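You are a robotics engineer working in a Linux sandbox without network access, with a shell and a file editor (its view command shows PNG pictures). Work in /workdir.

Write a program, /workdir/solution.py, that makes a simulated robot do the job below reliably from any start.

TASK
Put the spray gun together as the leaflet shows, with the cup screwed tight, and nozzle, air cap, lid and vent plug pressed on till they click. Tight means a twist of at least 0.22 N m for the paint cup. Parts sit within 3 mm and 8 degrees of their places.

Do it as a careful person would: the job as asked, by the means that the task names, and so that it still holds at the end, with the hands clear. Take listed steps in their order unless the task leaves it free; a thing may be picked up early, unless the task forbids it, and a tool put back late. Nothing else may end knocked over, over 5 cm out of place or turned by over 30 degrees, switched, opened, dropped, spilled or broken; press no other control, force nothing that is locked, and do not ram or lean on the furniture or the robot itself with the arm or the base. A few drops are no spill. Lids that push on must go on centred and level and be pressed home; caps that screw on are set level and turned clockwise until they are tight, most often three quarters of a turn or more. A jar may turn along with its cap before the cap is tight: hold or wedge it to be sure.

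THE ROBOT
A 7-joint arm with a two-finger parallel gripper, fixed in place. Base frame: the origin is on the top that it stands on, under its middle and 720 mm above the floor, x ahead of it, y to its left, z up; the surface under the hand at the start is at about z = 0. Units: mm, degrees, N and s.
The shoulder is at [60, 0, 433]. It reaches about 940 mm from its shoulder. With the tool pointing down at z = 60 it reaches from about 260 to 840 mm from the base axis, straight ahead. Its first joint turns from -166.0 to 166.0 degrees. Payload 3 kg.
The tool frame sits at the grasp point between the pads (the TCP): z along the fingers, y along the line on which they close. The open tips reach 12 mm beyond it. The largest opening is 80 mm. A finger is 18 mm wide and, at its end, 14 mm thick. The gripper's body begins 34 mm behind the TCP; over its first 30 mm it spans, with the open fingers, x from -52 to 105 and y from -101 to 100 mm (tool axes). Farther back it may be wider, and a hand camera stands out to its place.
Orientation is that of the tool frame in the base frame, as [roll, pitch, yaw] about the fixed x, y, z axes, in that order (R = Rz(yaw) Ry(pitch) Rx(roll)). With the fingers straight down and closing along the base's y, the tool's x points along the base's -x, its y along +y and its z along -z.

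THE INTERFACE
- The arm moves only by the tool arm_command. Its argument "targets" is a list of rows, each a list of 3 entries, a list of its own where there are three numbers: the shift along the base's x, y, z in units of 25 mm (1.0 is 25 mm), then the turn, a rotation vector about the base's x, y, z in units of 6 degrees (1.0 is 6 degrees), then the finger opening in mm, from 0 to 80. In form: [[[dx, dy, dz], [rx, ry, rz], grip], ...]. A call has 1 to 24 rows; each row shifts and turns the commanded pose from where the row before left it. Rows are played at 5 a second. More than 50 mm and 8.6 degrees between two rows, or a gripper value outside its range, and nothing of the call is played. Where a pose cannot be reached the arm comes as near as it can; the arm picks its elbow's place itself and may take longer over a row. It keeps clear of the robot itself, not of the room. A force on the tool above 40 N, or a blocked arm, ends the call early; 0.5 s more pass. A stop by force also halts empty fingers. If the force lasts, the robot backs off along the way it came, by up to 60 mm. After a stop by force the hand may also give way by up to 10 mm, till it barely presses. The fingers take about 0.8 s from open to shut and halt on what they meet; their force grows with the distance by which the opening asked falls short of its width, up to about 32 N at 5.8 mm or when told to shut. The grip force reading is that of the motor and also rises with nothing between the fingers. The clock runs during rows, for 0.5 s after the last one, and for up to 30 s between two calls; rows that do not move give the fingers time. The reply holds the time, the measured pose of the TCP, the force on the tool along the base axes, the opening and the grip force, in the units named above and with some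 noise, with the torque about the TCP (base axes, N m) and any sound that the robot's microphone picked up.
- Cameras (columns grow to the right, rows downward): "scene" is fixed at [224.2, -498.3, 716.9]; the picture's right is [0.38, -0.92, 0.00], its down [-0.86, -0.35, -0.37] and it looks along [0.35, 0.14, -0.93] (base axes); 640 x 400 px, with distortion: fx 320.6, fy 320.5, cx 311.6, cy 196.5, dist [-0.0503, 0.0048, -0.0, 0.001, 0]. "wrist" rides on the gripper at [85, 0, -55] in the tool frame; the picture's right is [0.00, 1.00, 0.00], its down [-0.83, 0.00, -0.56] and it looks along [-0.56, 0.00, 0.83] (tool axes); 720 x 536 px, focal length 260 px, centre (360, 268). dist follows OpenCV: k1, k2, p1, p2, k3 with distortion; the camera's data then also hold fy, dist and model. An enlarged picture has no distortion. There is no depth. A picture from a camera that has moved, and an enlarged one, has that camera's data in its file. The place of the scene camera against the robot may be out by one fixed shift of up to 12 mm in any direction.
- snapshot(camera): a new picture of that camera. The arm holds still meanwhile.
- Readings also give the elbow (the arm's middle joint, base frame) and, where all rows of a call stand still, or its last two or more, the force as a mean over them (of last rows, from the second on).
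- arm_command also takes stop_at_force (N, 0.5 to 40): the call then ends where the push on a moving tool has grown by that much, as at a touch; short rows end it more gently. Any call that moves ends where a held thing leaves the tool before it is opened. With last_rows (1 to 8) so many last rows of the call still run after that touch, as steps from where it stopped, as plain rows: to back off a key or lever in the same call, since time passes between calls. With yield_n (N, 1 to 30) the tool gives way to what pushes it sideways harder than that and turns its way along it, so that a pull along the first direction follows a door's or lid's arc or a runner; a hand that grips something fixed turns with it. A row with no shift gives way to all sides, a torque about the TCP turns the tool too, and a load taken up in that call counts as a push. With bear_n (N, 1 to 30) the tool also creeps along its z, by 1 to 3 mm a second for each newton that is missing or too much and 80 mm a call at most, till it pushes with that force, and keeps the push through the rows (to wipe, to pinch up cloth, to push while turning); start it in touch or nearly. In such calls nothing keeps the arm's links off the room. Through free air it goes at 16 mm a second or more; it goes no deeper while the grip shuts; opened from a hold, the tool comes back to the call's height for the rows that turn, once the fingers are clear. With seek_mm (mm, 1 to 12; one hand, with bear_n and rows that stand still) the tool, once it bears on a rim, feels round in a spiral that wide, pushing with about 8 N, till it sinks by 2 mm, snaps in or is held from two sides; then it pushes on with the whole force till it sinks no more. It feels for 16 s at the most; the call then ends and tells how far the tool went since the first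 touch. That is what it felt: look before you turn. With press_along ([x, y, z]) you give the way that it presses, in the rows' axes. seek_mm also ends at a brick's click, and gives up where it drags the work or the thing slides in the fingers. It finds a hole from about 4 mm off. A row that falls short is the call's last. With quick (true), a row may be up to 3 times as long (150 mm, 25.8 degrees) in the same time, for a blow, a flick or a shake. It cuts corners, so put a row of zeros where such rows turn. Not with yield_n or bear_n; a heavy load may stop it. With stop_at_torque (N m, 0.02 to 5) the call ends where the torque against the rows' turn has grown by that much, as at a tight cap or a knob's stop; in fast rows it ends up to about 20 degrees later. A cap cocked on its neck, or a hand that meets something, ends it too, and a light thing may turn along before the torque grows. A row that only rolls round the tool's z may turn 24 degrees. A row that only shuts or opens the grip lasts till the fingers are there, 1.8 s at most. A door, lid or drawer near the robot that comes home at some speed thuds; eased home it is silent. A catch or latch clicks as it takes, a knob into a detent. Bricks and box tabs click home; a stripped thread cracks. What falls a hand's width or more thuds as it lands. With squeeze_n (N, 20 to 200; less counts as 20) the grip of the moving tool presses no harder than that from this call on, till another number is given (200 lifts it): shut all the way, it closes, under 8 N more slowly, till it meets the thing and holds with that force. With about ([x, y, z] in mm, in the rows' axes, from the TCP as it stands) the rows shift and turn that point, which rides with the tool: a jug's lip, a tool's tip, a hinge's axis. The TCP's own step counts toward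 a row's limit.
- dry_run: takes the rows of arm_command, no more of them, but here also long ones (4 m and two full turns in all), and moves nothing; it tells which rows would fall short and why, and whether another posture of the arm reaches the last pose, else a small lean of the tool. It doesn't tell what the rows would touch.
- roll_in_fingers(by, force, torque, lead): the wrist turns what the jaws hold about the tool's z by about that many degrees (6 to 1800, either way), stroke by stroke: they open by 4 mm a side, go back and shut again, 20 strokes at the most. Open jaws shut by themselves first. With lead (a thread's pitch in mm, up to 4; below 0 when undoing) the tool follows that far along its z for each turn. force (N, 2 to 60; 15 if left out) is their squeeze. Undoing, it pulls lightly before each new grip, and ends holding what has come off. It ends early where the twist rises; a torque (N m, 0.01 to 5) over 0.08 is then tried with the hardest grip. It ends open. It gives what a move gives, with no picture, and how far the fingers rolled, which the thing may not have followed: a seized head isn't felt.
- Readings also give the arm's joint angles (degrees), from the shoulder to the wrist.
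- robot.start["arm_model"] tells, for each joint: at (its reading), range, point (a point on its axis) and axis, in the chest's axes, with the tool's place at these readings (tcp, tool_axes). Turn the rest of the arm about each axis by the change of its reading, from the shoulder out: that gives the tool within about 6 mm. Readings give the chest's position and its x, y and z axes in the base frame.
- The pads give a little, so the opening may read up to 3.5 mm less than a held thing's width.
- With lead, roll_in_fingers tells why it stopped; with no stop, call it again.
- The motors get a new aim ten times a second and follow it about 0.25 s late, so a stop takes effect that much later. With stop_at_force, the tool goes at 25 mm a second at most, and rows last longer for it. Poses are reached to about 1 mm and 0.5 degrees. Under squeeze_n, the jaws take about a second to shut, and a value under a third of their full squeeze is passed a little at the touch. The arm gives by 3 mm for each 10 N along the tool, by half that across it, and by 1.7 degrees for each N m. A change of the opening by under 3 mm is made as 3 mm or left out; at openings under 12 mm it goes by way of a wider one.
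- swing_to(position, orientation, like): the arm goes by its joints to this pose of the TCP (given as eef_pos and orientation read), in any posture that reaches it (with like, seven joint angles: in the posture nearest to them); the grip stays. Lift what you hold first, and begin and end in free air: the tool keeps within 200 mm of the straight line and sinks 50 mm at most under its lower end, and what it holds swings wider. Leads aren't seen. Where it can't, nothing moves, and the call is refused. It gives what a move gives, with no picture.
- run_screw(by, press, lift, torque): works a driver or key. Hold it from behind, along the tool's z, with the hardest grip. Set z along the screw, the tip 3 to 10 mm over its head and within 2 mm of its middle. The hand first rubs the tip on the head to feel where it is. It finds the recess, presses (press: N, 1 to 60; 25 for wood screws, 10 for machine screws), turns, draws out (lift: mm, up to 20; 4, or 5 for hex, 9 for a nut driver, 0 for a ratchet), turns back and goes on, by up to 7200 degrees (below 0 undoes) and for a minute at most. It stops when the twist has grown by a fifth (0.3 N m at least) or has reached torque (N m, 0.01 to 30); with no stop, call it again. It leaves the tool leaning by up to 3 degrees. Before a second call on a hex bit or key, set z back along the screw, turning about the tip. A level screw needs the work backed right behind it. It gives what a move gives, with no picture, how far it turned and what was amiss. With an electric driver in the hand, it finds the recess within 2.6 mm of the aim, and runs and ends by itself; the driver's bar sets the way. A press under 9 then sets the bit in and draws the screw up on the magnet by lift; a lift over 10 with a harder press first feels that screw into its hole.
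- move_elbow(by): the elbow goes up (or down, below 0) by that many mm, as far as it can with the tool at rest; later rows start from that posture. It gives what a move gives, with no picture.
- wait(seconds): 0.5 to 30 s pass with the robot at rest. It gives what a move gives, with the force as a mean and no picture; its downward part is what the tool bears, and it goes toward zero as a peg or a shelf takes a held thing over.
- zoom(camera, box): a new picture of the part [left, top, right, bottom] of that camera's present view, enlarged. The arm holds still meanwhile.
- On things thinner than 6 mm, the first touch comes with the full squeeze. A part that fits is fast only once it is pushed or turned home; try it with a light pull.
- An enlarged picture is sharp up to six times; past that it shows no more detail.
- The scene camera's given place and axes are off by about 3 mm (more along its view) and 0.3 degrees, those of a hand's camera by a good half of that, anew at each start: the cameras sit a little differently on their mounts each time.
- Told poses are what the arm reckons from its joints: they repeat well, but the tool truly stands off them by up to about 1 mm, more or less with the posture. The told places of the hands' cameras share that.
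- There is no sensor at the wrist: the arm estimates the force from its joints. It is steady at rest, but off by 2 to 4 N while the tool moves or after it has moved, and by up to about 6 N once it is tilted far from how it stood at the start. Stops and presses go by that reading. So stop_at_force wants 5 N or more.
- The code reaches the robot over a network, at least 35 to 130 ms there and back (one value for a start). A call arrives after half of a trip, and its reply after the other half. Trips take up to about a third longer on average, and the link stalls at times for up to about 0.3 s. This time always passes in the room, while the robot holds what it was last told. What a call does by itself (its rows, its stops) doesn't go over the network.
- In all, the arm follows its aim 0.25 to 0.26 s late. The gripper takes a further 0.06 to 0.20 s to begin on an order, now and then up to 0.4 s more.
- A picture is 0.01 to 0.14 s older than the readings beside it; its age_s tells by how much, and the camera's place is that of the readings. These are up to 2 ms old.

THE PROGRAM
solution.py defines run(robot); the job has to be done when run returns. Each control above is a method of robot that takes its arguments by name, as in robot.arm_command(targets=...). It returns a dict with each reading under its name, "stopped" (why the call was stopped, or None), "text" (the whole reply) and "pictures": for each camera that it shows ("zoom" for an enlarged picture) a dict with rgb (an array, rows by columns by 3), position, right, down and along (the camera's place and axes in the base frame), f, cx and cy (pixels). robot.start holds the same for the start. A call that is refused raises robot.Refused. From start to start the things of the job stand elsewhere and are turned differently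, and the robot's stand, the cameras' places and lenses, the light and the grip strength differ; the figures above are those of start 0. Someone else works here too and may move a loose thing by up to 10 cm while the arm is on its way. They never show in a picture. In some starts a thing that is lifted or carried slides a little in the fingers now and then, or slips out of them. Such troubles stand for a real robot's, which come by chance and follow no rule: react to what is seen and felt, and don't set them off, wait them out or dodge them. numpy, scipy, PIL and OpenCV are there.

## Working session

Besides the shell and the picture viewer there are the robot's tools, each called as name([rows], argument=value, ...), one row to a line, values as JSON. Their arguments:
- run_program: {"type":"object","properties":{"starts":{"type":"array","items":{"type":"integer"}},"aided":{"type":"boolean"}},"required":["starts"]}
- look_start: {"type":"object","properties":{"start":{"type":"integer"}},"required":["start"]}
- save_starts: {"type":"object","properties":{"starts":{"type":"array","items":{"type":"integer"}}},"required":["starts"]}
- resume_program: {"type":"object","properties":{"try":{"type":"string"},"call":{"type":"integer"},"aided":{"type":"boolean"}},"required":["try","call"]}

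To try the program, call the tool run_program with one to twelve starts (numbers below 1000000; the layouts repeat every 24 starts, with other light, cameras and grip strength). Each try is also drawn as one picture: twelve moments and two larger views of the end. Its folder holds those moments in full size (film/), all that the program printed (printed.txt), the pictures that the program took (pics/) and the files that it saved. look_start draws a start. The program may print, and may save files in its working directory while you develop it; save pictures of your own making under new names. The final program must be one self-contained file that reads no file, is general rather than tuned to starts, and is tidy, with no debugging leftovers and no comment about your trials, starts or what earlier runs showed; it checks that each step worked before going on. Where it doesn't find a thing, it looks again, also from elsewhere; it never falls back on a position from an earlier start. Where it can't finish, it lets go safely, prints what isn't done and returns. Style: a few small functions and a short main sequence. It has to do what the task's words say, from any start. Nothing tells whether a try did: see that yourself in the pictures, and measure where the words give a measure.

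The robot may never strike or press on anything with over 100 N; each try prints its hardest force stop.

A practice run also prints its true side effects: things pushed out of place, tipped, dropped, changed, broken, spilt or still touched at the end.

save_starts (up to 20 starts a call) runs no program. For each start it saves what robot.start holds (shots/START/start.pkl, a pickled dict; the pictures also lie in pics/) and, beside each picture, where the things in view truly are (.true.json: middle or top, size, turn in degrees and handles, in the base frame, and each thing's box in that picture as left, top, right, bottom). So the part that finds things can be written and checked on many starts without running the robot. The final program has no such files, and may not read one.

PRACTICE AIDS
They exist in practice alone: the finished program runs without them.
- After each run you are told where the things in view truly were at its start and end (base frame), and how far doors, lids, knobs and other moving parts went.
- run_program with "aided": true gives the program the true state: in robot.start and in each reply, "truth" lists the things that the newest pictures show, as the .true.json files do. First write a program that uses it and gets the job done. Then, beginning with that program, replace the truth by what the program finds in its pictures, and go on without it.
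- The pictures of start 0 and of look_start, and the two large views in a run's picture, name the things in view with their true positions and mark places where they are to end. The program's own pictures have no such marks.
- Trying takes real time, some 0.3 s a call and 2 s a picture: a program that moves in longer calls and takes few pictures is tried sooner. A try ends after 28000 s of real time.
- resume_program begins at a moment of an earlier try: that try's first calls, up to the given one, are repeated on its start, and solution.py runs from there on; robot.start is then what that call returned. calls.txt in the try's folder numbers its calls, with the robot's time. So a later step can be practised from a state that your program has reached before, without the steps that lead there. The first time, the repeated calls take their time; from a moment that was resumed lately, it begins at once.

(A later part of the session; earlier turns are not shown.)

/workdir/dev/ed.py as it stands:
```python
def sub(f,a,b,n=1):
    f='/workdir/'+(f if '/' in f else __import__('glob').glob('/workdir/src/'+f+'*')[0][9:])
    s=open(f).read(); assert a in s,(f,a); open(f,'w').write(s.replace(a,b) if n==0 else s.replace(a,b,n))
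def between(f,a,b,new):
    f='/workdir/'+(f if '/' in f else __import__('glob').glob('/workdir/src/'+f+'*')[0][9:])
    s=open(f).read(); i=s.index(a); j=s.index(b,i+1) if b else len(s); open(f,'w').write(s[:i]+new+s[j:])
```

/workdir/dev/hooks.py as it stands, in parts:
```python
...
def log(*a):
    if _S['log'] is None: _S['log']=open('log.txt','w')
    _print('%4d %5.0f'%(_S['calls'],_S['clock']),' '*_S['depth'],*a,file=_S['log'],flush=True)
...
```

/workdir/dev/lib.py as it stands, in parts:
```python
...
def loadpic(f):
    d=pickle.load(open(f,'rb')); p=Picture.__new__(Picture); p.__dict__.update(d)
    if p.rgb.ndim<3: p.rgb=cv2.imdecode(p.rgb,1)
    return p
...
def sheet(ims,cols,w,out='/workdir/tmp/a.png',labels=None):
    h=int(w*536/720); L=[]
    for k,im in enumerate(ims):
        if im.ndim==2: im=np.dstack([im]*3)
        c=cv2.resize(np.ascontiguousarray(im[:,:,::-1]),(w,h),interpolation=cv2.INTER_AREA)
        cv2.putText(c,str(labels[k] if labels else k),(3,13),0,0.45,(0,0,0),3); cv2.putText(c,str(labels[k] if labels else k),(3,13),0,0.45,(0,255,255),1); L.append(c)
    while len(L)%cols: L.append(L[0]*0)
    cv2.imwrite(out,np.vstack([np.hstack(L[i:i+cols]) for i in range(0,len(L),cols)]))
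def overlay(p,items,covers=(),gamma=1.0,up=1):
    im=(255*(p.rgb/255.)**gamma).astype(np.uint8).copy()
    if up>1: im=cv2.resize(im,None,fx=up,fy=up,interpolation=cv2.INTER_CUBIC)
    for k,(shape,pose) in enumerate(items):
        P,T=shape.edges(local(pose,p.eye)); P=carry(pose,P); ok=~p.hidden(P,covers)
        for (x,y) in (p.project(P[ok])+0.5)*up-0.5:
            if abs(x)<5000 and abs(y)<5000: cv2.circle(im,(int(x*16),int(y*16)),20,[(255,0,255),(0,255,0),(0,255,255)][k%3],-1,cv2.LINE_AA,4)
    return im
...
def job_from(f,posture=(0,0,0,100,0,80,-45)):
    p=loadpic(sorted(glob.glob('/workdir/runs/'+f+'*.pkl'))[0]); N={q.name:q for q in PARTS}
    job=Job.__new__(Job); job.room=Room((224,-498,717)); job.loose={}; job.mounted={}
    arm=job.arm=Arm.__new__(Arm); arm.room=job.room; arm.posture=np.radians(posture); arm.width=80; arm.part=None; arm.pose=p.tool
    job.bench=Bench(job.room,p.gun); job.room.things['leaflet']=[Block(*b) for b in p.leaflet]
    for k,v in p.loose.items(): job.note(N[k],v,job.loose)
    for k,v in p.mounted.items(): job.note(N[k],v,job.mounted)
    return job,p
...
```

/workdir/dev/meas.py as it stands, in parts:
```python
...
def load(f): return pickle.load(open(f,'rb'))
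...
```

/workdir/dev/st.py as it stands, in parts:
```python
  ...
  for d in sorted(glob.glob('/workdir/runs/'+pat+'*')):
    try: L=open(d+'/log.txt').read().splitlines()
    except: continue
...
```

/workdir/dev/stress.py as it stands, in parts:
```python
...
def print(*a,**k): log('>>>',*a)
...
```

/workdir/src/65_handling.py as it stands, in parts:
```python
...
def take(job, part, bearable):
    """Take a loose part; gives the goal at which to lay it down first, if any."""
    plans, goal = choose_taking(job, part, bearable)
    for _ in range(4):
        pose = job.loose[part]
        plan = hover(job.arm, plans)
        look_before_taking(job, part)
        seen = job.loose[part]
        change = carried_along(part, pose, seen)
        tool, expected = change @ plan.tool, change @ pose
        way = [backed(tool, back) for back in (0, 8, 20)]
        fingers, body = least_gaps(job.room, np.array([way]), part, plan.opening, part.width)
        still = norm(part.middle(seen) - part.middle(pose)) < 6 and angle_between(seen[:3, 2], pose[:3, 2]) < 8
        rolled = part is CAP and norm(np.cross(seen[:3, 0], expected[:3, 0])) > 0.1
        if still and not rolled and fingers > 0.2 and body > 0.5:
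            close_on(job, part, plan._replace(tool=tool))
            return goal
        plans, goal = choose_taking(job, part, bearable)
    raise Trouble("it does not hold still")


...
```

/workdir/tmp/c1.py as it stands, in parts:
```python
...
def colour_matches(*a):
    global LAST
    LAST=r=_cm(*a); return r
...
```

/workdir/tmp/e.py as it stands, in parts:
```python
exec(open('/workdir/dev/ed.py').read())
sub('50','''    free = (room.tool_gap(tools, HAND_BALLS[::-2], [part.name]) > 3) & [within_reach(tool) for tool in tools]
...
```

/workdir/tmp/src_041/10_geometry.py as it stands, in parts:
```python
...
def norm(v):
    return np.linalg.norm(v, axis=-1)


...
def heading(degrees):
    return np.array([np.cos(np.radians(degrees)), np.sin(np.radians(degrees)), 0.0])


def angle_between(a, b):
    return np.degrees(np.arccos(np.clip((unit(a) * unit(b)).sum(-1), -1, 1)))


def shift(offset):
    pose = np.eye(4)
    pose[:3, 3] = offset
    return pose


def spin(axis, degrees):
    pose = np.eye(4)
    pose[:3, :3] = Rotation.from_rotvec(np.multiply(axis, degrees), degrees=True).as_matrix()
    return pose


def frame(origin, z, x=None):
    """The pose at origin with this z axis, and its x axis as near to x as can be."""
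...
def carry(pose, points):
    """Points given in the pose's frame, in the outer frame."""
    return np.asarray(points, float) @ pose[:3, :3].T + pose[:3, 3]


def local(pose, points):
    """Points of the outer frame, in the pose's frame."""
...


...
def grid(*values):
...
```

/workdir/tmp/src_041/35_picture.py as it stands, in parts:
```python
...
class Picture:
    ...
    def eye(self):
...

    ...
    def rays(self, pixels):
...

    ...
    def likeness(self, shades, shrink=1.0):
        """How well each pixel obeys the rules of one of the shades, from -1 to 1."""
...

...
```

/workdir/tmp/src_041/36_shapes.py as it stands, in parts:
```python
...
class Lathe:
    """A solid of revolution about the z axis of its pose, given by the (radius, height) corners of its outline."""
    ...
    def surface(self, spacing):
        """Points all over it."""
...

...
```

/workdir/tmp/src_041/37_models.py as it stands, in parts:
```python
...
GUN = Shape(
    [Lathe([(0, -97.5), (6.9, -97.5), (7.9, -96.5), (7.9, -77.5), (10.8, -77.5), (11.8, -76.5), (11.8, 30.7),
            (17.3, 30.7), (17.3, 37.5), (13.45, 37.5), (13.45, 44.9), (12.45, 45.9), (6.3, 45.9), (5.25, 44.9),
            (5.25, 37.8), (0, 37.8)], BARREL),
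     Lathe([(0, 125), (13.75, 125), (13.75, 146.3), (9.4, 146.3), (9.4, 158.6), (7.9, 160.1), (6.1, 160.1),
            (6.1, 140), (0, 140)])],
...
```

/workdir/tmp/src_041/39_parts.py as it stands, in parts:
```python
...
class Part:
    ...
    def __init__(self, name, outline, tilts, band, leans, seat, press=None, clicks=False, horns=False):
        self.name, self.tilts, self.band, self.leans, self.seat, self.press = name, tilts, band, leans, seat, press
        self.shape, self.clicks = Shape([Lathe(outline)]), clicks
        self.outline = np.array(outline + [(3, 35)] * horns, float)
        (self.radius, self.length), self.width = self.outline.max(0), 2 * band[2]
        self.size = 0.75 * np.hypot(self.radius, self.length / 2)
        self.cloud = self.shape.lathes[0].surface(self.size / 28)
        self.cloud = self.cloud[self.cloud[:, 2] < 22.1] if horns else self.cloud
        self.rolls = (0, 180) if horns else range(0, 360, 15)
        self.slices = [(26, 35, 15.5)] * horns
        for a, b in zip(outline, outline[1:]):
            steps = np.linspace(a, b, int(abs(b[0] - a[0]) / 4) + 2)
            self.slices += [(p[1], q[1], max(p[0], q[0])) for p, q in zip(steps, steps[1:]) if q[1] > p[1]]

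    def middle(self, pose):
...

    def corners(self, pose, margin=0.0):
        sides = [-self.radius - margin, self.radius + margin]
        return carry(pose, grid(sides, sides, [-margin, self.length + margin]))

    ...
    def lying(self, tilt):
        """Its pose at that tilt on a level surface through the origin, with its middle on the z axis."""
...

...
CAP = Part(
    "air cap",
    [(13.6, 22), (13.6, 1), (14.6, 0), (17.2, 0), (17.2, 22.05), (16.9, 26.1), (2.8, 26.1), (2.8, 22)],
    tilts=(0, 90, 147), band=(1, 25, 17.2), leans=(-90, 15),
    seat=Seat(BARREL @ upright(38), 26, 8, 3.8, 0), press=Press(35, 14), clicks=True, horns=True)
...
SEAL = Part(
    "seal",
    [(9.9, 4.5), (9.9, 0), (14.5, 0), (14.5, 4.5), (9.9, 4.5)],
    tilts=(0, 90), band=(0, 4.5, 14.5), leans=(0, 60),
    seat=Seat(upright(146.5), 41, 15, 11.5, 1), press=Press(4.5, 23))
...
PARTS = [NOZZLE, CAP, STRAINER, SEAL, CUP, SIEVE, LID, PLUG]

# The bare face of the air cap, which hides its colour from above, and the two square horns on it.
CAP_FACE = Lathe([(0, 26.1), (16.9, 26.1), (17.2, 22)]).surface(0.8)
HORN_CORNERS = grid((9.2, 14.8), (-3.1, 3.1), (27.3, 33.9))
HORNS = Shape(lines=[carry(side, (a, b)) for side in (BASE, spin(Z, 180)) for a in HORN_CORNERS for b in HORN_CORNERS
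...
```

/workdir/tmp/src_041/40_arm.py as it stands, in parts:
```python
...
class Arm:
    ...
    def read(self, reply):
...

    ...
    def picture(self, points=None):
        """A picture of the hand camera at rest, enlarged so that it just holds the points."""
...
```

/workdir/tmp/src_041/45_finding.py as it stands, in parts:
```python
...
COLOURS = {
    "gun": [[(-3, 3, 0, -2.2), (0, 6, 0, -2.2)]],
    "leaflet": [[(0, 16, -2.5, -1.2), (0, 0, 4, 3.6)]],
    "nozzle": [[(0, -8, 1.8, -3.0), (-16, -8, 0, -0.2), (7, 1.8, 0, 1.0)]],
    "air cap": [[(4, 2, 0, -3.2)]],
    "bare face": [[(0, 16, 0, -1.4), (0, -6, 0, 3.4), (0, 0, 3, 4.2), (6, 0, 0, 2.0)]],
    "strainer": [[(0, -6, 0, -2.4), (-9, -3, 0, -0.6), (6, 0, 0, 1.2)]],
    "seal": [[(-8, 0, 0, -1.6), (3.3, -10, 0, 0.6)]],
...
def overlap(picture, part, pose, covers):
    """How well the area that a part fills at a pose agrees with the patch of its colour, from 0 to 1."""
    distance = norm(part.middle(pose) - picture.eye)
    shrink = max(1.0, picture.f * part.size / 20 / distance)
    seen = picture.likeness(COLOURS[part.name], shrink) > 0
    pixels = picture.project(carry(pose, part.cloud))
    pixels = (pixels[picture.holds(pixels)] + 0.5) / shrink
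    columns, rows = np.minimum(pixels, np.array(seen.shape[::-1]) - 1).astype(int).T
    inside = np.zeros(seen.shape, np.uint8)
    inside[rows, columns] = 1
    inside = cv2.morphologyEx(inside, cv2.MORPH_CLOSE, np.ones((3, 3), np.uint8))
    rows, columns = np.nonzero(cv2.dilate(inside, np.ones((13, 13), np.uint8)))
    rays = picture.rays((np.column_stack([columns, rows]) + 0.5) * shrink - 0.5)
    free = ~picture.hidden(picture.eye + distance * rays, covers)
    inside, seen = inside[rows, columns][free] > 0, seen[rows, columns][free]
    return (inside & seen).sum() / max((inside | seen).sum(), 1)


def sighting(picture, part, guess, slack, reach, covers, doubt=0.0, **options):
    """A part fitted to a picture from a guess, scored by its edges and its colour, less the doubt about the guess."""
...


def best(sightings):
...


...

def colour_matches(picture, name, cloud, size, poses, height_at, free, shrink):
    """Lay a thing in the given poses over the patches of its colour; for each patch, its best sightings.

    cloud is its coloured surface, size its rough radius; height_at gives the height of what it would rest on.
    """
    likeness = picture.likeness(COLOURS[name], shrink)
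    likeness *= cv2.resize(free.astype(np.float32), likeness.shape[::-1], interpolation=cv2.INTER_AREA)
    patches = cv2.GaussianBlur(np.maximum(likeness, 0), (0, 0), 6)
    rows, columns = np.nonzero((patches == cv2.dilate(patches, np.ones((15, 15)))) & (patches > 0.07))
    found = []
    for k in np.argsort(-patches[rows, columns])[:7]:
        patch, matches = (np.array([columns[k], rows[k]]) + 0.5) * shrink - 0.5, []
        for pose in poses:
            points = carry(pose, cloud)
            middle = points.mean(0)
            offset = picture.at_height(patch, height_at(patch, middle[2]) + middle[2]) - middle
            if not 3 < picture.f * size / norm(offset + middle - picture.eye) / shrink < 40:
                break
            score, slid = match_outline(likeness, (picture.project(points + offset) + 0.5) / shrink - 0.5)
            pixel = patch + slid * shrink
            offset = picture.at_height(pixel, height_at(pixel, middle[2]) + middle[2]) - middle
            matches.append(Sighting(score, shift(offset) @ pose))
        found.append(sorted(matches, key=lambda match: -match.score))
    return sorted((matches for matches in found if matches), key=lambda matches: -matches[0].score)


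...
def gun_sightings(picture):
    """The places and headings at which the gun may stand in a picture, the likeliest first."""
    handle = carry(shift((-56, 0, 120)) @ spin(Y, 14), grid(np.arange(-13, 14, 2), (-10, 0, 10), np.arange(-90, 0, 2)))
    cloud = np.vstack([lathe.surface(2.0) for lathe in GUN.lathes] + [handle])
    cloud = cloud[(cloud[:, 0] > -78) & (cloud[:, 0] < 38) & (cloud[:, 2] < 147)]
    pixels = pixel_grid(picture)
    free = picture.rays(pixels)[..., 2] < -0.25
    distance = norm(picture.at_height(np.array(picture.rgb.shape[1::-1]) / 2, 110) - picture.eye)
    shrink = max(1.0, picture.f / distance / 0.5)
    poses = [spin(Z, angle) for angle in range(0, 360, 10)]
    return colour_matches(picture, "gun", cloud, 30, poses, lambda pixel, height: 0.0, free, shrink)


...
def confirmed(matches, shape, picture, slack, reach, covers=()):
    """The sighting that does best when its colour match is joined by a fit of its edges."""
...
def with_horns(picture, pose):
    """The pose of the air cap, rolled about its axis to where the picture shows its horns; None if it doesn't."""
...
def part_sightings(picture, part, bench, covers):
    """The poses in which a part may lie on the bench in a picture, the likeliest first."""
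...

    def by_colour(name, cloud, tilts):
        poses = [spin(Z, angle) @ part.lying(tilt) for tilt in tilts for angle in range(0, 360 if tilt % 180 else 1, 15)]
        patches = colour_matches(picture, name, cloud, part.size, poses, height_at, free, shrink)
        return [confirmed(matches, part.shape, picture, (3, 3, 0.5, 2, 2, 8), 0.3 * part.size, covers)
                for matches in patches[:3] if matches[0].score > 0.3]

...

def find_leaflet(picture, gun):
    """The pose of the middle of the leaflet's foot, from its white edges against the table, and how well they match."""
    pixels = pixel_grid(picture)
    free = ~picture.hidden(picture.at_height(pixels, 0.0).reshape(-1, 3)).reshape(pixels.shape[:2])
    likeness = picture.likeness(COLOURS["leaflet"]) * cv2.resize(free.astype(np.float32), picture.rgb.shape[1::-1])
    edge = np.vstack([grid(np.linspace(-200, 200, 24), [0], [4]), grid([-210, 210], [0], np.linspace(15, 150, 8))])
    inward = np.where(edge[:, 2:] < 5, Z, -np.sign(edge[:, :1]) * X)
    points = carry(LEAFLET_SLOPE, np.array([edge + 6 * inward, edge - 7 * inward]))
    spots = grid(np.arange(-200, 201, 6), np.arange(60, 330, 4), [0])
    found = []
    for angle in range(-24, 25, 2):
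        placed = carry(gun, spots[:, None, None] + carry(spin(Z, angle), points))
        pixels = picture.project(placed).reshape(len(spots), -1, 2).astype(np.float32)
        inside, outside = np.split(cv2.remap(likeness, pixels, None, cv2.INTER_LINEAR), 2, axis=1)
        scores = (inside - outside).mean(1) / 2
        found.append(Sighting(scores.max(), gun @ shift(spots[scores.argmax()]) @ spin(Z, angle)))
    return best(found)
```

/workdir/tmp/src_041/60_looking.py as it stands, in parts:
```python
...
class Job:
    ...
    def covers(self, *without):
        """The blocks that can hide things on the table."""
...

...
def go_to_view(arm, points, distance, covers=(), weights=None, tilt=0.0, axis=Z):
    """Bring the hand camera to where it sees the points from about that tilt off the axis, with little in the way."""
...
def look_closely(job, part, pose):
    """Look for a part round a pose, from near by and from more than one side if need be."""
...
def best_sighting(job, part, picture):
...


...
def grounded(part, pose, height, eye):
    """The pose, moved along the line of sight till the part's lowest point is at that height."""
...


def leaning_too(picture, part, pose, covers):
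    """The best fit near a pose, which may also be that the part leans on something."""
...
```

View /workdir/tmp/a.png

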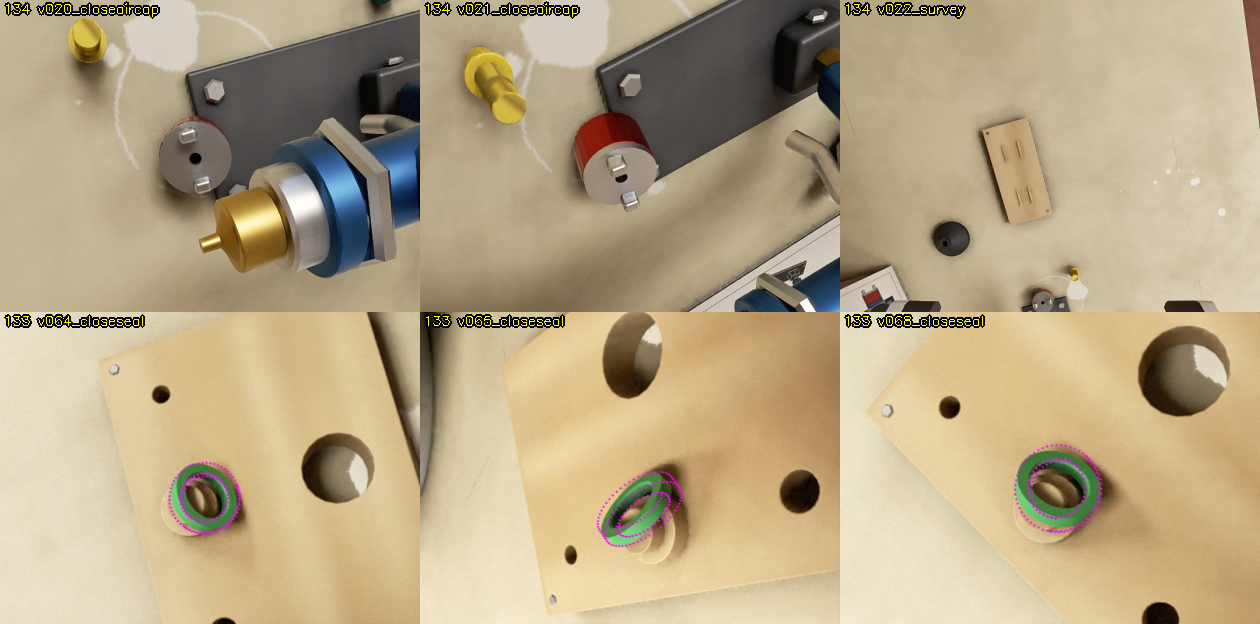

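```bash
cd /workdir && export OMP_NUM_THREADS=1 OPENBLAS_NUM_THREADS=1 && cat src/35_picture.py | sed -n 1,70p && sed -n '/^def edge_evidence/,$p' src/36_shapes.py && cat > tmp/v3.py <<'E'
exec(open('/workdir/dev/lib.py').read())
ims=[]
for v in ('v020','v021'):
    job,p=job_from('041_start134/'+v); G=job.bench.gun
    true=G@shift((39,-1,5))
    for h in (0,5):
        s=leaning_too(p,CAP,G@shift((41,-1,h)),job.covers(CAP)); r=with_horns(p,s.pose)
        print(v,h,'%.2f %.2f'%(s.score,s.share),local(G,CAP.middle(s.pose)),angle_between(s.pose[:3,2],Z),r is not None)
    ims+=[overlay(p,[(CAP.shape,s.pose)]),(127+127*p.likeness(COLOURS['bare face'])).astype(np.uint8),(127+127*p.likeness(COLOURS['air cap'])).astype(np.uint8)]
sheet(ims,3,380)
E
python3 tmp/v3.py
```

```text
# ---------------------------------------------------------------- pictures

TABLE_COLOUR = np.array([192.0, 176.0, 136.0])


def hand_blocks(tool, opening):
    """The parts of the hand that its camera sees."""
    blocks = [box(tool, (-22, -105, -100), (22, 105, -33))]
    for side in (BASE, spin(Z, 180)):
        finger = tool @ side @ shift((0, opening / 2, 0))
        blocks += [box(finger, (-9.4, -0.3, -7.6), (9.4, 15.5, 12.4)),
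                   box(finger @ shift((0, 9, -7)) @ spin(X, 25), (-11.5, -1, -40), (11.5, 11, 4))]
    return blocks


class Picture:
    """A picture without distortion, and the camera that took it."""

    def __init__(self, shot):
        self.rgb, self.f, self.centre = np.ascontiguousarray(shot["rgb"]), shot["f"], np.array([shot["cx"], shot["cy"]])
        self.pose = frame(shot["position"], shot["along"], np.array(shot["right"]))
        self.tool, self.opening, self.table_colour = None, 0.0, TABLE_COLOUR
        if "dist" in shot:
            lens = np.array([[self.f, 0, shot["cx"]], [0, self.f, shot["cy"]], [0, 0, 1]])
            self.rgb = cv2.undistort(self.rgb, lens, np.array(shot["dist"], float))

    @property
    def eye(self):
        return self.pose[:3, 3]

    def project(self, points):
        seen = local(self.pose, points)
        return self.f * seen[..., :2] / np.maximum(seen[..., 2:], 1.0) + self.centre

    def rays(self, pixels):
        flat = (np.asarray(pixels, float) - self.centre) / self.f
        return unit(np.concatenate([flat, np.ones_like(flat[..., :1])], -1) @ self.pose[:3, :3].T)

    def at_height(self, pixels, z):
        rays = self.rays(pixels)
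        return self.eye + rays * (z - self.eye[2]) / np.minimum(rays[..., 2:], -1e-3)

    @cached_property
    def smooth(self):
        return cv2.GaussianBlur(16 * np.sqrt(self.rgb.astype(np.float32) + 4), (0, 0), 1.0)

    def likeness(self, shades, shrink=1.0):
        """How well each pixel obeys the rules of one of the shades, from -1 to 1."""
        blurred = cv2.GaussianBlur(self.rgb, (0, 0), 0.7)
        small = cv2.resize(blurred, None, fx=1 / shrink, fy=1 / shrink, interpolation=cv2.INTER_AREA)
        red, green, blue = np.moveaxis(np.log((small + 8.0) / (self.table_colour + 8.0)), 2, 0)
        tones = np.dstack([red - green, blue - green, green, np.ones_like(green)])
        return np.max([(tones @ np.transpose(rules)).min(2) for rules in shades], 0).clip(-1, 1).astype(np.float32)

    def hidden(self, points, covers=()):
        """Which points lie behind the robot's own hand or behind one of the blocks."""
        hand = [] if self.tool is None else hand_blocks(self.tool, self.opening)
        return shadowed(self.eye, points, [*covers, *hand])

    def shows(self, points, covers=()):
        return self.holds(self.project(points), 12) & ~self.hidden(points, covers)

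    def holds(self, pixels, border=2):
        return ((pixels > border) & (pixels < np.array(self.rgb.shape[1::-1]) - 1 - border)).all(-1)


def edge_evidence(picture, shape, pose, reach, covers):
    """Look across each visible edge of the shape for steps in colour, up to reach mm away.

    Gives how each edge point moves across its edge with the pose, and the offsets (mm) and strengths of the steps.
    """
    points, tangents = shape.edges(local(pose, picture.eye))
    points, tangents = carry(pose, points), tangents @ pose[:3, :3].T
    pixels = picture.project(points)
    run = picture.project(points + 0.1 * tangents) - pixels
    scale = picture.f / norm(points - picture.eye)
    keep = picture.holds(pixels, 4) & (norm(run) > 0.03 * scale) & ~picture.hidden(points, covers)
    points, pixels, run, scale = points[keep], pixels[keep], unit(run[keep]), scale[keep]
    if not len(points):
        return np.zeros((0, 6)), np.zeros((0, 3)), np.zeros((0, 3)), scale
    across = run[:, ::-1] * [1, -1]
    half = int(reach * scale.mean()) + 4
    spots = (pixels[:, None, None] + np.arange(-half, half + 1)[:, None, None] * across[:, None, None]
             + np.linspace(-1, 1, 5)[:, None] * np.clip(0.4 * scale, 1, 3)[:, None, None, None] * run[:, None, None])
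    spots = spots.reshape(len(points), -1, 2).astype(np.float32)
    colours = cv2.remap(picture.smooth, spots, None, cv2.INTER_LINEAR, borderMode=cv2.BORDER_REPLICATE)
    colours = colours.reshape(len(points), -1, 5, 3).mean(2)
    steps = norm(colours[:, 2:] - colours[:, :-2])
    before, here, after = steps[:, :-2], steps[:, 1:-1], steps[:, 2:]
    peaks = np.where((here > before) & (here >= after), here, 0)
    offsets = np.arange(2 - half, half - 1) + 0.5 * (after - before) / np.maximum(2 * here - before - after, 1e-6)
    best = np.argsort(-peaks, axis=1)[:, :3]
    offsets, peaks = np.take_along_axis(offsets, best, 1), np.take_along_axis(peaks, best, 1)
    slopes = np.column_stack([((picture.project(points + 0.1 * axis) - pixels) * across).sum(1) for axis in (X, Y, Z)])
    slopes /= 0.1 * scale[:, None]
    slopes = np.hstack([slopes, np.radians(np.cross(points - pose[:3, 3], slopes))])
    return slopes, offsets / scale[:, None], peaks ** 2 / (peaks ** 2 + 8.0 ** 2), scale


def fit(shape, guess, pictures, slack, reach=3.0, covers=(), size_doubt=0.03, axes=BASE):
    """The pose near the guess at which the shape's edges lie on those in the pictures, and the share that do.

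    slack is how far the guess may be off: along the x, y, z of axes in mm, then about them in degrees. In each
    picture the shape may seem larger or smaller by size_doubt, so that its size says little about its distance.
    """
    sights = np.array([carry(guess, shape.middle) - picture.eye for picture in pictures]) * size_doubt
    stiffness = [axes[:3, :3] / np.square(half) @ axes[:3, :3].T for half in (slack[:3], slack[3:])]
    prior = block_diag(*stiffness, np.eye(len(pictures)))
    pose, sizes, share = guess, np.zeros(len(pictures)), 0.0
    for width in reach * np.array([1, 0.6, 0.35, 0.2, 0.1]):
        evidence = [edge_evidence(picture, shape, shift(size * sight) @ pose, max(1.5 * width, 0.8), covers)
                    for picture, size, sight in zip(pictures, sizes, sights)]
        slopes, offsets, strengths, scales = (np.concatenate(column) for column in zip(*evidence))
        if len(slopes) < 12:
            return pose, 0.0
        own_picture = np.repeat(np.eye(len(pictures)), [len(found[0]) for found in evidence], axis=0)
        slopes = np.hstack([slopes, own_picture * (slopes[:, :3] @ sights.T)])
        sigma = np.maximum(0.5 * width, np.hypot(0.12, 0.6 / scales))[:, None]
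        gone, step = np.concatenate([*difference(guess, pose), sizes]), np.zeros(len(prior))
        for _ in range(5):
            votes = strengths * np.exp(-0.5 * ((offsets - (slopes @ step)[:, None]) / sigma) ** 2)
            weights = votes / (votes.sum(1, keepdims=True) + 0.15) / sigma ** 2 / 10
            step = np.linalg.solve(slopes.T * weights.sum(1) @ slopes + prior,
                                   slopes.T @ (weights * offsets).sum(1) - prior @ gone)
        pose, sizes = moved(pose, step[:3], step[3:6]), sizes + step[6:]
        misses = (offsets - (slopes @ step)[:, None]) / np.hypot(0.25, 0.8 / scales)[:, None]
        share = (strengths * np.exp(-0.5 * misses ** 2)).max(1).mean()
    return pose, share


v020 0 0.78 0.86 [40.33 -0.08 22.  ] 18.21465957909181 True
v020 5 0.77 0.85 [41.25 -0.97 27.32] 19.992430861408064 True
v021 0 0.89 0.79 [40.41 -0.65 20.75] 12.252044563959032 True
v021 5 0.88 0.79 [41.73 -5.37 25.77] 12.31812944501897 True
```

View /workdir/tmp/a.png

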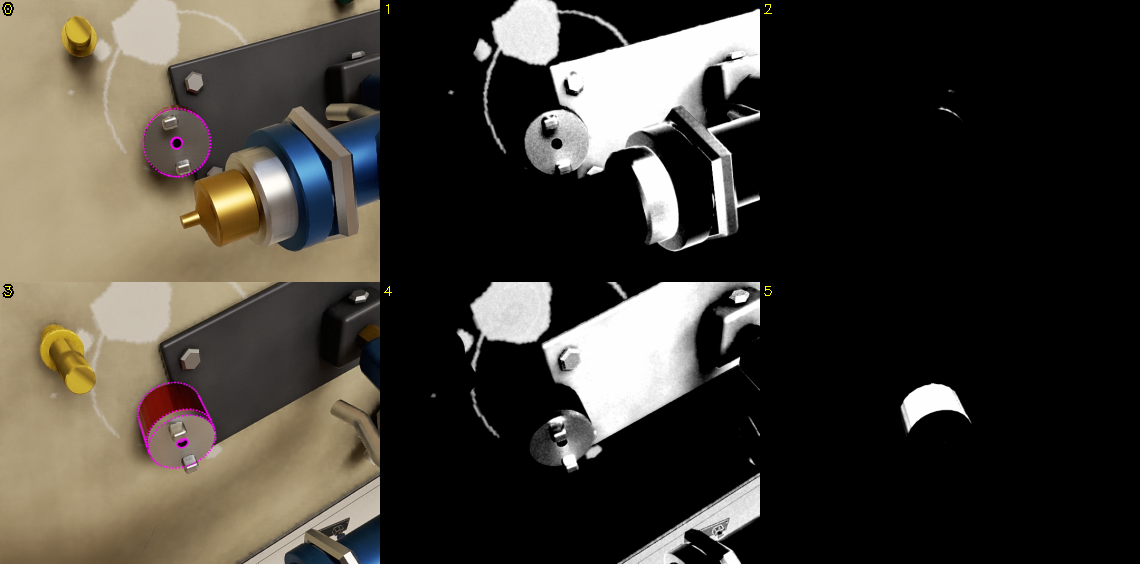

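```bash
cd /workdir && export OMP_NUM_THREADS=1 OPENBLAS_NUM_THREADS=1 && sed -n '1,/^def edge_evidence/p' src/36_shapes.py; cat tmp/c1.py; ls runs/*/v*close*.pkl | wc -l; du -sh runs; df -h . | tail -1
```

```text
# ---------------------------------------------------------------- shapes, and fitting them to pictures

class Lathe:
    """A solid of revolution about the z axis of its pose, given by the (radius, height) corners of its outline."""

    CELL = 0.1

    def __init__(self, outline, pose=BASE):
        self.outline, self.pose = np.array(outline, float), pose
        self.low = self.outline[:, 1].min() - 1
        corners = (self.outline - [0, self.low]) / self.CELL
        self.section = np.zeros(corners.max(0).astype(int)[::-1] + 10, np.uint8)
        cv2.fillPoly(self.section, [corners.round().astype(np.int32)], 1)
        self.section = cv2.erode(self.section, np.ones((5, 5), np.uint8)) > 0

    def at(self, pose):
        other = copy(self)
        other.pose = pose @ self.pose
        return other

    def contains(self, points):
        p = local(self.pose, points)
        rows = np.clip((p[..., 2] - self.low) / self.CELL, 0, self.section.shape[0] - 1).astype(int)
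        columns = np.minimum(np.hypot(p[..., 0], p[..., 1]) / self.CELL, self.section.shape[1] - 1).astype(int)
        return self.section[rows, columns]

    def surface(self, spacing):
        """Points all over it."""
        sides = zip(self.outline, self.outline[1:])
        rings = np.vstack([np.linspace(a, b, int(norm(b - a) / spacing) + 2) for a, b in sides])
        angles = [np.linspace(0, 2 * np.pi, int(2 * np.pi * radius / spacing) + 2) for radius, _ in rings]
        return carry(self.pose, np.vstack([np.column_stack([radius * np.cos(a), radius * np.sin(a), 0 * a + height])
                                           for (radius, height), a in zip(rings, angles)]))

    def edges(self, eye):
        """Points on the circles at the corners and on the limbs seen from the eye, and their tangents."""
        x, y, z = local(self.pose, eye)
        points, tangents = [], []
        for radius, height in self.outline[self.outline[:, 0] > 0]:
            angles = np.linspace(0, 2 * np.pi, 12 + 4 * int(radius / 1.3), endpoint=False)
            points.append(np.column_stack([radius * np.cos(angles), radius * np.sin(angles), 0 * angles + height]))
            tangents.append(np.column_stack([-np.sin(angles), np.cos(angles), 0 * angles]))
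        for (r0, h0), (r1, h1) in zip(self.outline, self.outline[1:]):
            cosine = (r0 + (r1 - r0) * (z - h0) / (h1 - h0)) / np.hypot(x, y) if h1 - h0 > 1.7 else 1
            if abs(cosine) < 1:
                for angle in np.arctan2(y, x) + np.array([-1, 1]) * np.arccos(cosine):
                    ends = np.array([[r * np.cos(angle), r * np.sin(angle), h] for r, h in ((r0, h0), (r1, h1))])
                    points.append(np.linspace(*ends, int((h1 - h0) / 1.3) + 2)[1:-1])
                    tangents.append(np.tile(unit(ends[1] - ends[0]), (len(points[-1]), 1)))
        return carry(self.pose, np.vstack(points)), np.vstack(tangents) @ self.pose[:3, :3].T


class Shape:
    """A rigid thing: lathes and straight edges that can be seen, and blocks and screens (lathes) that hide them."""

    def __init__(self, lathes=(), lines=(), blocks=(), screens=()):
        self.lathes, self.lines, self.blocks, self.screens = lathes, np.array(lines, float), blocks, screens
        self.middle = carry(lathes[0].pose, Z * lathes[0].outline[:, 1].mean()) if lathes else self.lines.mean((0, 1))

    def contains(self, points):
        inside = np.zeros(points.shape[:-1], bool)
        for lathe in (*self.lathes, *self.screens):
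            inside |= lathe.contains(points)
        for block in self.blocks:
            inside |= block_distance(block, points.reshape(-1, 3)).reshape(inside.shape) < 0
        return inside

    def in_sight(self, points, eye):
        """Which points of its surface the eye can see."""
        sight = points[:, None] + unit(eye - points)[:, None] * np.cumsum(np.linspace(0.3, 3.0, 60))[:, None]
        return ~self.contains(sight).any(1)

    def edges(self, eye):
        """The points and tangents of the edges that the eye can see."""
        found = [lathe.edges(eye) for lathe in self.lathes]
        found += [(np.linspace(a, b, 10), np.tile(unit(b - a), (10, 1))) for a, b in self.lines]
        points, tangents = (np.vstack(column) for column in zip(*found))
        seen = self.in_sight(points, eye)
        return points[seen], tangents[seen]


def edge_evidence(picture, shape, pose, reach, covers):
exec(open('/workdir/dev/lib.py').read())
true=shift((457,-253,0.5)); ims=[]; n=0; hit=0
_cm=colour_matches
def colour_matches(*a):
    global LAST
    LAST=r=_cm(*a); return r
for k in range(27,75):
    fs=glob.glob('/workdir/runs/040_start125/v%03d_survey.pkl'%k)
    if not fs: continue
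    job,p=job_from('040_start125/v%03d'%k)
    m=CAP.middle(true)
    if not p.shows(m[None],job.covers())[0]: continue
    t=time.time(); s=part_sightings(p,CAP,job.bench,job.covers())
    near=[ms[0] for ms in LAST if norm(CAP.middle(ms[0].pose)-m)<30]
    print(k,'ang %.0f'%angle_between(p.eye-m,Z),'match',['%.2f t%.0f'%(x.score,angle_between(x.pose[:3,2],Z)) for x in near],['%.2f/%.2f d%.0f t%.0f'%(x.score,x.share,norm(CAP.middle(x.pose)-m),angle_between(x.pose[:3,2],Z)) for x in s],'%.1fs'%(time.time()-t))
    c=p.project(m).astype(int); L=p.likeness(COLOURS['air cap']); 
    cut=lambda im:cv2.getRectSubPix(im,(94,70),(float(c[0]),float(c[1])))
    ims+=[cut(p.rgb),cut((127*(L+1)).astype(np.uint8))]
sheet(ims[:32],8,140)
1019
8.8G	runs
/dev/vda        252G   11G   71G  13% /
```

```bash
cd /workdir && export OMP_NUM_THREADS=1 OPENBLAS_NUM_THREADS=1 && python3 - <<'E'
exec(open('/workdir/dev/ed.py').read())
sub('39','''        self.cloud = self.cloud[self.cloud[:, 2] < 22.1] if horns else self.cloud
''','''        self.bare_from = 22.1 if horns else np.inf
''')
sub('39','''    def corners(self, pose''','''    def coloured_from(self, eye):
        """The points of its coloured surface that its bare end, if any, does not hide from an eye in its frame."""
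        points = self.cloud[self.cloud[:, 2] < self.bare_from]
        for height in (self.bare_from, self.bare_from + 4) if eye[2] > self.bare_from + 4 else ():
            crossing = points + (eye - points) * (height - points[:, 2:]) / (eye[2] - points[:, 2:])
            points = points[norm(crossing[:, :2]) > self.radius - 0.1]
        return points

    def corners(self, pose''')
sub('39','''# The bare face of the air cap, which hides its colour from above, and the two square horns on it.
CAP_FACE = Lathe([(0, 26.1), (16.9, 26.1), (17.2, 22)]).surface(0.8)
''','''# The two square horns on the air cap.
''')
sub('45','''    "bare face": [[(0, 16, 0, -1.4), (0, -6, 0, 3.4), (0, 0, 3, 4.2), (6, 0, 0, 2.0)]],
''','')
sub('45','carry(pose, part.cloud))','carry(pose, part.coloured_from(local(pose, picture.eye))))')
sub('45','def colour_matches(picture, name, cloud, size,','def colour_matches(picture, name, cloud_from, size,')
sub('45','''    cloud is its coloured surface, size its rough radius; height_at gives the height of what it would rest on.
''','''    cloud_from gives its coloured surface for an eye, height_at the height of what it would rest on; size is its radius.
''')
sub('45','''            points = carry(pose, cloud)
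''','''            points = carry(pose, cloud_from(local(pose, -400 * picture.rays(patch)))[::2])
            if len(points) < 150:
                continue
''')
sub('45','''    cloud = np.vstack([lathe.surface(2.0) for lathe in GUN.lathes] + [handle])''','''    cloud = np.vstack([lathe.surface(1.4) for lathe in GUN.lathes] + [handle, handle])''')
sub('45','"gun", cloud, 30,','"gun", lambda eye: cloud, 30,')
between('45','    def by_colour','def find_leaflet','''    poses = [spin(Z, yaw) @ part.lying(tilt) for tilt in part.tilts for yaw in range(0, 360 if tilt % 180 else 1, 15)]
    patches = colour_matches(picture, part.name, part.coloured_from, part.size, poses, height_at, free, shrink)
    found = [confirmed(matches, part.shape, picture, (3, 3, 0.5, 2, 2, 8), 0.3 * part.size, covers)
             for matches in patches[:3] if matches[0].score > 0.3]
    return sorted(found, key=lambda seen: -seen.score)


''')
# keep the gun cloud as it was: thin out only the parts' clouds
sub('45','''[lathe.surface(1.4) for lathe in GUN.lathes] + [handle, handle]''','''[lathe.surface(2.0) for lathe in GUN.lathes] + [handle]''')
sub('45','cloud_from(local(pose, -400 * picture.rays(patch)))[::2])','cloud_from(local(pose, -400 * picture.rays(patch))))')
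sub('45','if len(points) < 150:','if len(points) < 300:')
E
python3 tmp/c1.py; python3 - <<'E'
exec(open('/workdir/dev/lib.py').read())
print([len(p.cloud) for p in PARTS],[len(CAP.coloured_from(400*carry(spin(Y,a),Z))) for a in (0,3,6,10,20,40,90,150)])
for v in ('v019','v020','v021','v022'):
    job,p=job_from('041_start134/'+v); G=job.bench.gun; t=time.time()
    print(v,[('%.2f %.2f'%(s.score,s.share),local(G,CAP.middle(s.pose)).round(),angle_between(s.pose[:3,2],Z).round()) for s in part_sightings(p,CAP,job.bench,job.covers())],time.time()-t)
E
```

```text
27 ang 9 match [] [] 0.2s
28 ang 38 match ['0.58 t0'] ['0.74/0.81 d1 t1'] 0.4s
29 ang 32 match ['0.47 t0'] ['0.63/0.71 d1 t0'] 0.4s
30 ang 15 match [] [] 0.1s
34 ang 30 match [] [] 0.2s
36 ang 20 match [] [] 0.2s
40 ang 38 match [] [] 0.2s
42 ang 26 match [] [] 0.2s
43 ang 22 match [] [] 0.2s
44 ang 14 match [] [] 0.2s
50 ang 20 match [] [] 0.1s
52 ang 17 match [] [] 0.2s
58 ang 23 match [] [] 0.2s
59 ang 16 match [] [] 0.2s
60 ang 26 match ['0.28 t0'] [] 0.2s
62 ang 14 match [] [] 0.2s
67 ang 23 match [] [] 0.2s
69 ang 38 match [] [] 0.2s
72 ang 11 match [] [] 0.1s
74 ang 23 match [] [] 0.2s
[9230, 15220, 6732, 10219, 13532, 14684, 10759, 10715] [0, 1716, 2614, 3072, 4318, 5990, 11673, 11673]
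v019 [] 0.21908354759216309
v020 [] 0.07313132286071777
v021 [('0.49 0.46', array([40.,  3., 17.]), np.float64(6.0))] 0.233687162399292
v022 [] 0.08118462562561035
```

View /workdir/tmp/a.png

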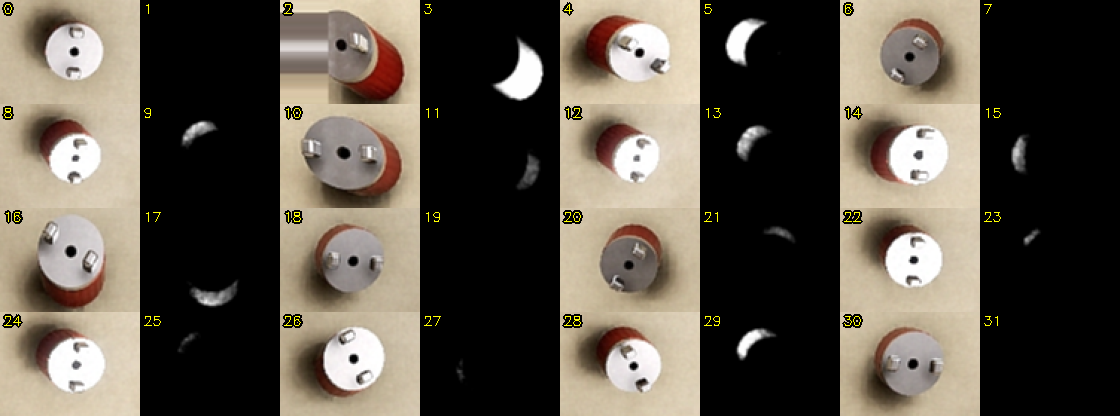

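```bash
cd /workdir && export OMP_NUM_THREADS=1 OPENBLAS_NUM_THREADS=1 && python3 - <<'E'
exec(open('/workdir/dev/ed.py').read())
sub('39','''# The two square horns on the air cap.
''','''# The bare face of the air cap, which hides its colour from above, and the two square horns on it.
CAP_FACE = Lathe([(0, 26.1), (16.9, 26.1), (17.2, 22)]).surface(0.8)
''')
sub('45','''    "strainer": [[''','''    "bare face": [[(0, 16, 0, -1.4), (0, -6, 0, 3.4), (0, 0, 3, 4.2), (6, 0, 0, 2.0)]],
    "strainer": [[''')
between('45','    poses = [spin(Z, yaw) @ part.lying','def find_leaflet','''    def by_colour(name, cloud_from, tilts):
        poses = [spin(Z, yaw) @ part.lying(tilt) for tilt in tilts for yaw in range(0, 360 if tilt % 180 else 1, 15)]
        patches = colour_matches(picture, name, cloud_from, part.size, poses, height_at, free, shrink)
        return [confirmed(matches, part.shape, picture, (3, 3, 0.5, 2, 2, 8), 0.3 * part.size, covers)
                for matches in patches[:3] if matches[0].score > 0.3]

    found = by_colour(part.name, part.coloured_from, part.tilts)
    if part is CAP:
        faces = by_colour("bare face", lambda eye: CAP_FACE, [0])
        found += [seen for seen in faces if with_horns(picture, seen.pose) is not None]
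    return sorted(found, key=lambda seen: -seen.score)


''')
sub('45','''            if len(points) < 300:
                continue
''','''            if not len(points):
                continue
''')
E
cat > tmp/v4.py <<'E'
# statistics of close looks: afresh score vs leaning fit
exec(open('/workdir/dev/lib.py').read())
import re
N={p.name.replace(' ',''):p for p in PARTS}
fs=[f for f in sorted(glob.glob('/workdir/runs/0[34]*/v*close*.pkl'))]
rows=[]
for f in fs[int(sys.argv[1])::2]:
    part=N[re.search(r'close(.*)\.pkl',f).group(1)]
    L=open(os.path.dirname(f)+'/log.txt').read().splitlines(); nm=os.path.basename(f)[:-4]
    k=next(i for i,l in enumerate(L) if nm in l)
    m=re.search(r"\[\('(\S+)/",L[k-1])
    if m and float(m.group(1))>0.56 or 'look_before' in L[k+1]+L[min(k+2,len(L)-1)]: continue
    if '041_start133' in f and k%3: continue
    job,p=job_from(f[len('/workdir/runs/'):-4])
    s=best_sighting(job,part,p)
    if s.score<0.3: rows.append((f,s.score,0,0,None)); continue
    l=leaning_too(p,part,s.pose,job.covers(part)); rows.append((f,s.score,l.share,overlap(p,part,l.pose,job.covers(part)),l.pose))
pickle.dump(rows,open('/workdir/tmp/v4_%s.pkl'%sys.argv[1],'wb'))
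E
(python3 tmp/v4.py 0 & python3 tmp/v4.py 1; wait) 2>&1 | tail; python3 - <<'E'
exec(open('/workdir/dev/lib.py').read())
import re
N={p.name.replace(' ',''):p for p in PARTS}
R=sum([pickle.load(open('/workdir/tmp/v4_%d.pkl'%k,'rb')) for k in (0,1)],[]); print(len(R),sum(r[4] is None for r in R))
R=sorted([r for r in R if r[4] is not None],key=lambda r:-(r[2]+r[3]/2)); print(len(R))
ims=[];lab=[]
for f,a,s,o,pose in R[::max(1,len(R)//42)][:42]:
    p=loadpic(f); part=N[re.search(r'close(.*)\.pkl',f).group(1)]; ims.append(overlay(p,[(part.shape,pose)],gamma=0.8)); lab.append('%s %.2f s%.2f o%.2f'%(part.name[-4:],a,s,o))
sheet(ims,7,190,labels=lab)
E
```

```text
84 41
43
```

View /workdir/tmp/a.png

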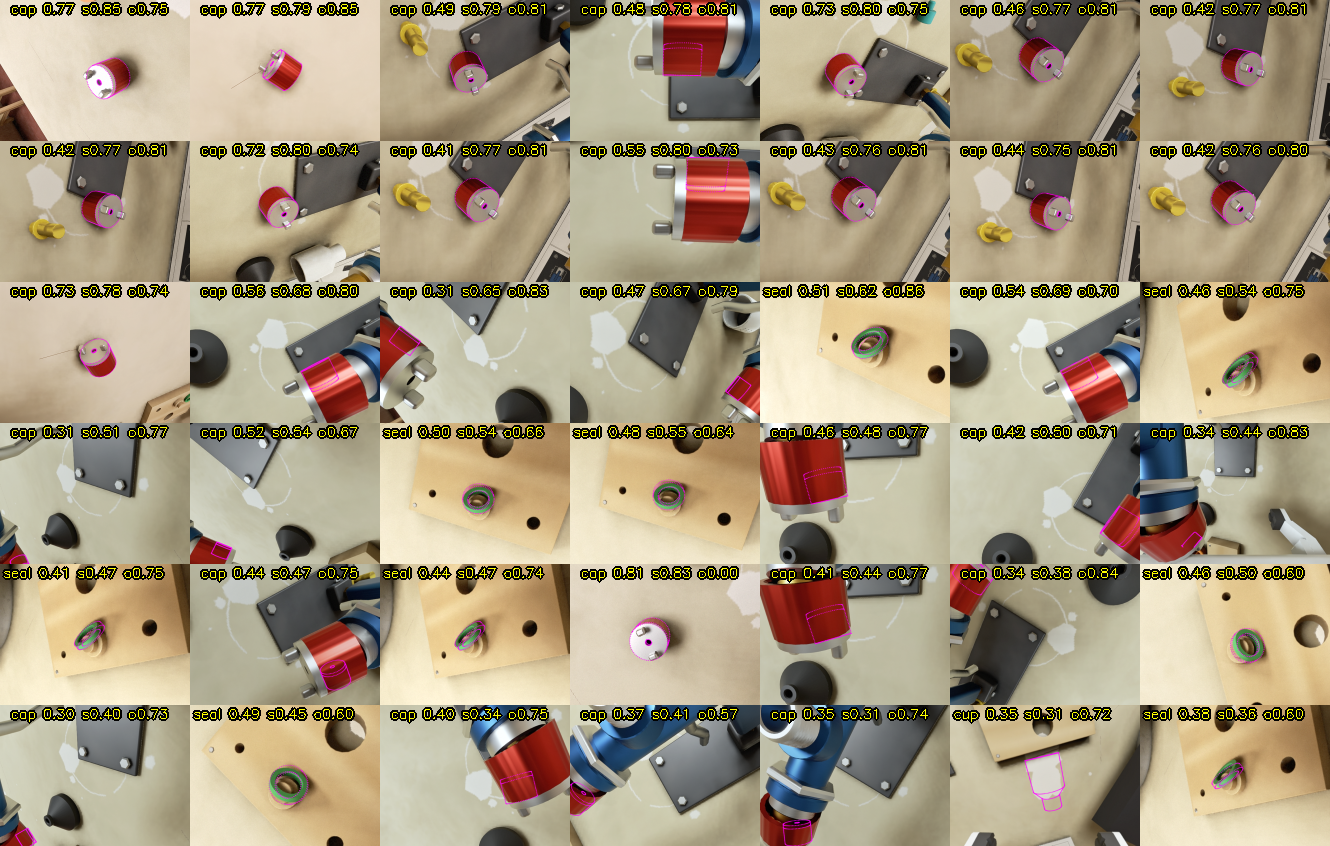

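```bash
cd /workdir && export OMP_NUM_THREADS=1 OPENBLAS_NUM_THREADS=1 && python3 - <<'E'
import pickle
R=sum([pickle.load(open('/workdir/tmp/v4_%d.pkl'%k,'rb')) for k in (0,1)],[])
from collections import Counter
print(Counter(r[0].split('/')[3] for r in R))
exec(open('/workdir/dev/ed.py').read())
between('60','def look_closely','def best_sighting','''def look_closely(job, part, pose):
    """Look for a part round a pose, from near by and from more than one side if need be."""
    for tilt in (10, 40):
        go_to_view(job.arm, carry(pose, part.skin), 200, job.covers(part), tilt=tilt)
        picture = job.arm.picture(part.corners(pose, 25))
        seen = best_sighting(job, part, picture)
        if seen.score > 0.56:
            return seen
        seen = leaning_too(picture, part, seen.pose if seen.score > 0.4 else pose, job.covers(part))
        if seen.share > 0.6 and seen.score > 0.85:
            return seen
    return None


''')
between('60','def leaning_too','def look_before_taking','''def leaning_too(picture, part, pose, covers):
    """The best fit near a pose, which may also be that the part leans on something."""
    height = carry(pose, part.skin)[:, 2].min()
    found = [sighting(picture, part, pose, (2, 2, 0.3, 1, 1, 4), 3.5, covers)]
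    for _ in range(3):
        for tilt, side in grid((12, 26), range(0, 360, 45)):
            tipped = shift(part.middle(pose)) @ spin(heading(side), tilt) @ shift(-part.middle(pose)) @ pose
            guess = grounded(part, tipped, height, picture.eye)
            seen = sighting(picture, part, guess, (2, 2, 0.5, 6, 6, 6), 3.5, covers, doubt=0.08)
            found.append(seen._replace(pose=grounded(part, seen.pose, height, picture.eye)))
        if best(found).share > 0.7 or angle_between(best(found).pose[:3, 2], pose[:3, 2]) < 8:
            break
        pose = best(found).pose
    return best(found)


''')
E
python3 - <<'E'
exec(open('/workdir/dev/lib.py').read())
ims=[];lab=[]
for v in ('v064','v065','v068','v069','v070','v071'):
    job,p=job_from('041_start133/'+v); G=job.bench.gun; t=time.time()
    s=best_sighting(job,SEAL,p); l=leaning_too(p,SEAL,s.pose,job.covers(SEAL)); print(v,'%.2f -> %.2f %.2f'%(s.score,l.score,l.share),local(G,SEAL.middle(l.pose)),l.pose[:3,2],time.time()-t)
    ims.append(overlay(p,[(SEAL.shape,l.pose)]))
E
grep -n "truth\|seal" runs/041_start133/log.txt | grep "look_before" | cut -c1-200
```

```text
Counter({'030_start19': 40, '041_start134': 16, '041_start133': 9, '035_start94': 4, '041_start135': 4, '032_start85': 2, '038_start111': 2, '040_start125': 2, '031_start75': 1, '034_start91': 1, '035_start95': 1, '040_start131': 1, '031_start73': 1})
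v064 0.53 -> 0.81 0.50 [-270.45  -47.92   28.24] [0.01 0.03 1.  ] 1.01228666305542
v065 0.46 -> 0.83 0.54 [-257.45  -49.53   40.57] [-0.96  0.21  0.18] 1.3686928749084473
v068 0.49 -> 0.75 0.45 [-270.68  -47.88   28.23] [0.   0.01 1.  ] 0.9073872566223145
v069 0.44 -> 0.76 0.47 [-257.65  -50.29   40.53] [ 0.94 -0.25 -0.21] 1.459439992904663
v070 0.50 -> 0.93 0.60 [-268.58  -47.56   37.07] [ 0.67 -0.09  0.74] 2.270172595977783
v071 0.41 -> 0.85 0.56 [-257.    -49.95   40.54] [-0.94  0.23  0.24] 1.3430218696594238
252: 481   500   look_before_taking [ 0.28 -1.32  0.01 -0.03 -0.34 -0.01] 0.79 0.79 err [ 0.68 -0.15 -0.74] v063_preseal 1.9s
781:1003  1207   look_before_taking [ -6.52  -2.34  -0.25 152.36   6.32 -91.77] 0.43 0.81 err [-2.96  0.87  4.3 ] v197_preseal 1.7s
787:1007  1224   look_before_taking [  4.65  -0.95   3.26 -16.84  -7.67   0.11] 0.37 0.72 err [1.44 0.46 7.22] v199_preseal 1.9s
792:1010  1233   look_before_taking [-1.27  0.49 -0.04 -0.01 -0.07  0.55] 0.77 0.78 err [0.16 0.95 7.18] v201_preseal 1.9s
808:1051  1272   look_before_taking [-0.79  0.93 -0.02 -0.08 -0.1   0.01] 0.78 0.79 err [ 0.33 -0.48 -0.76] v205_preseal 1.8s
```

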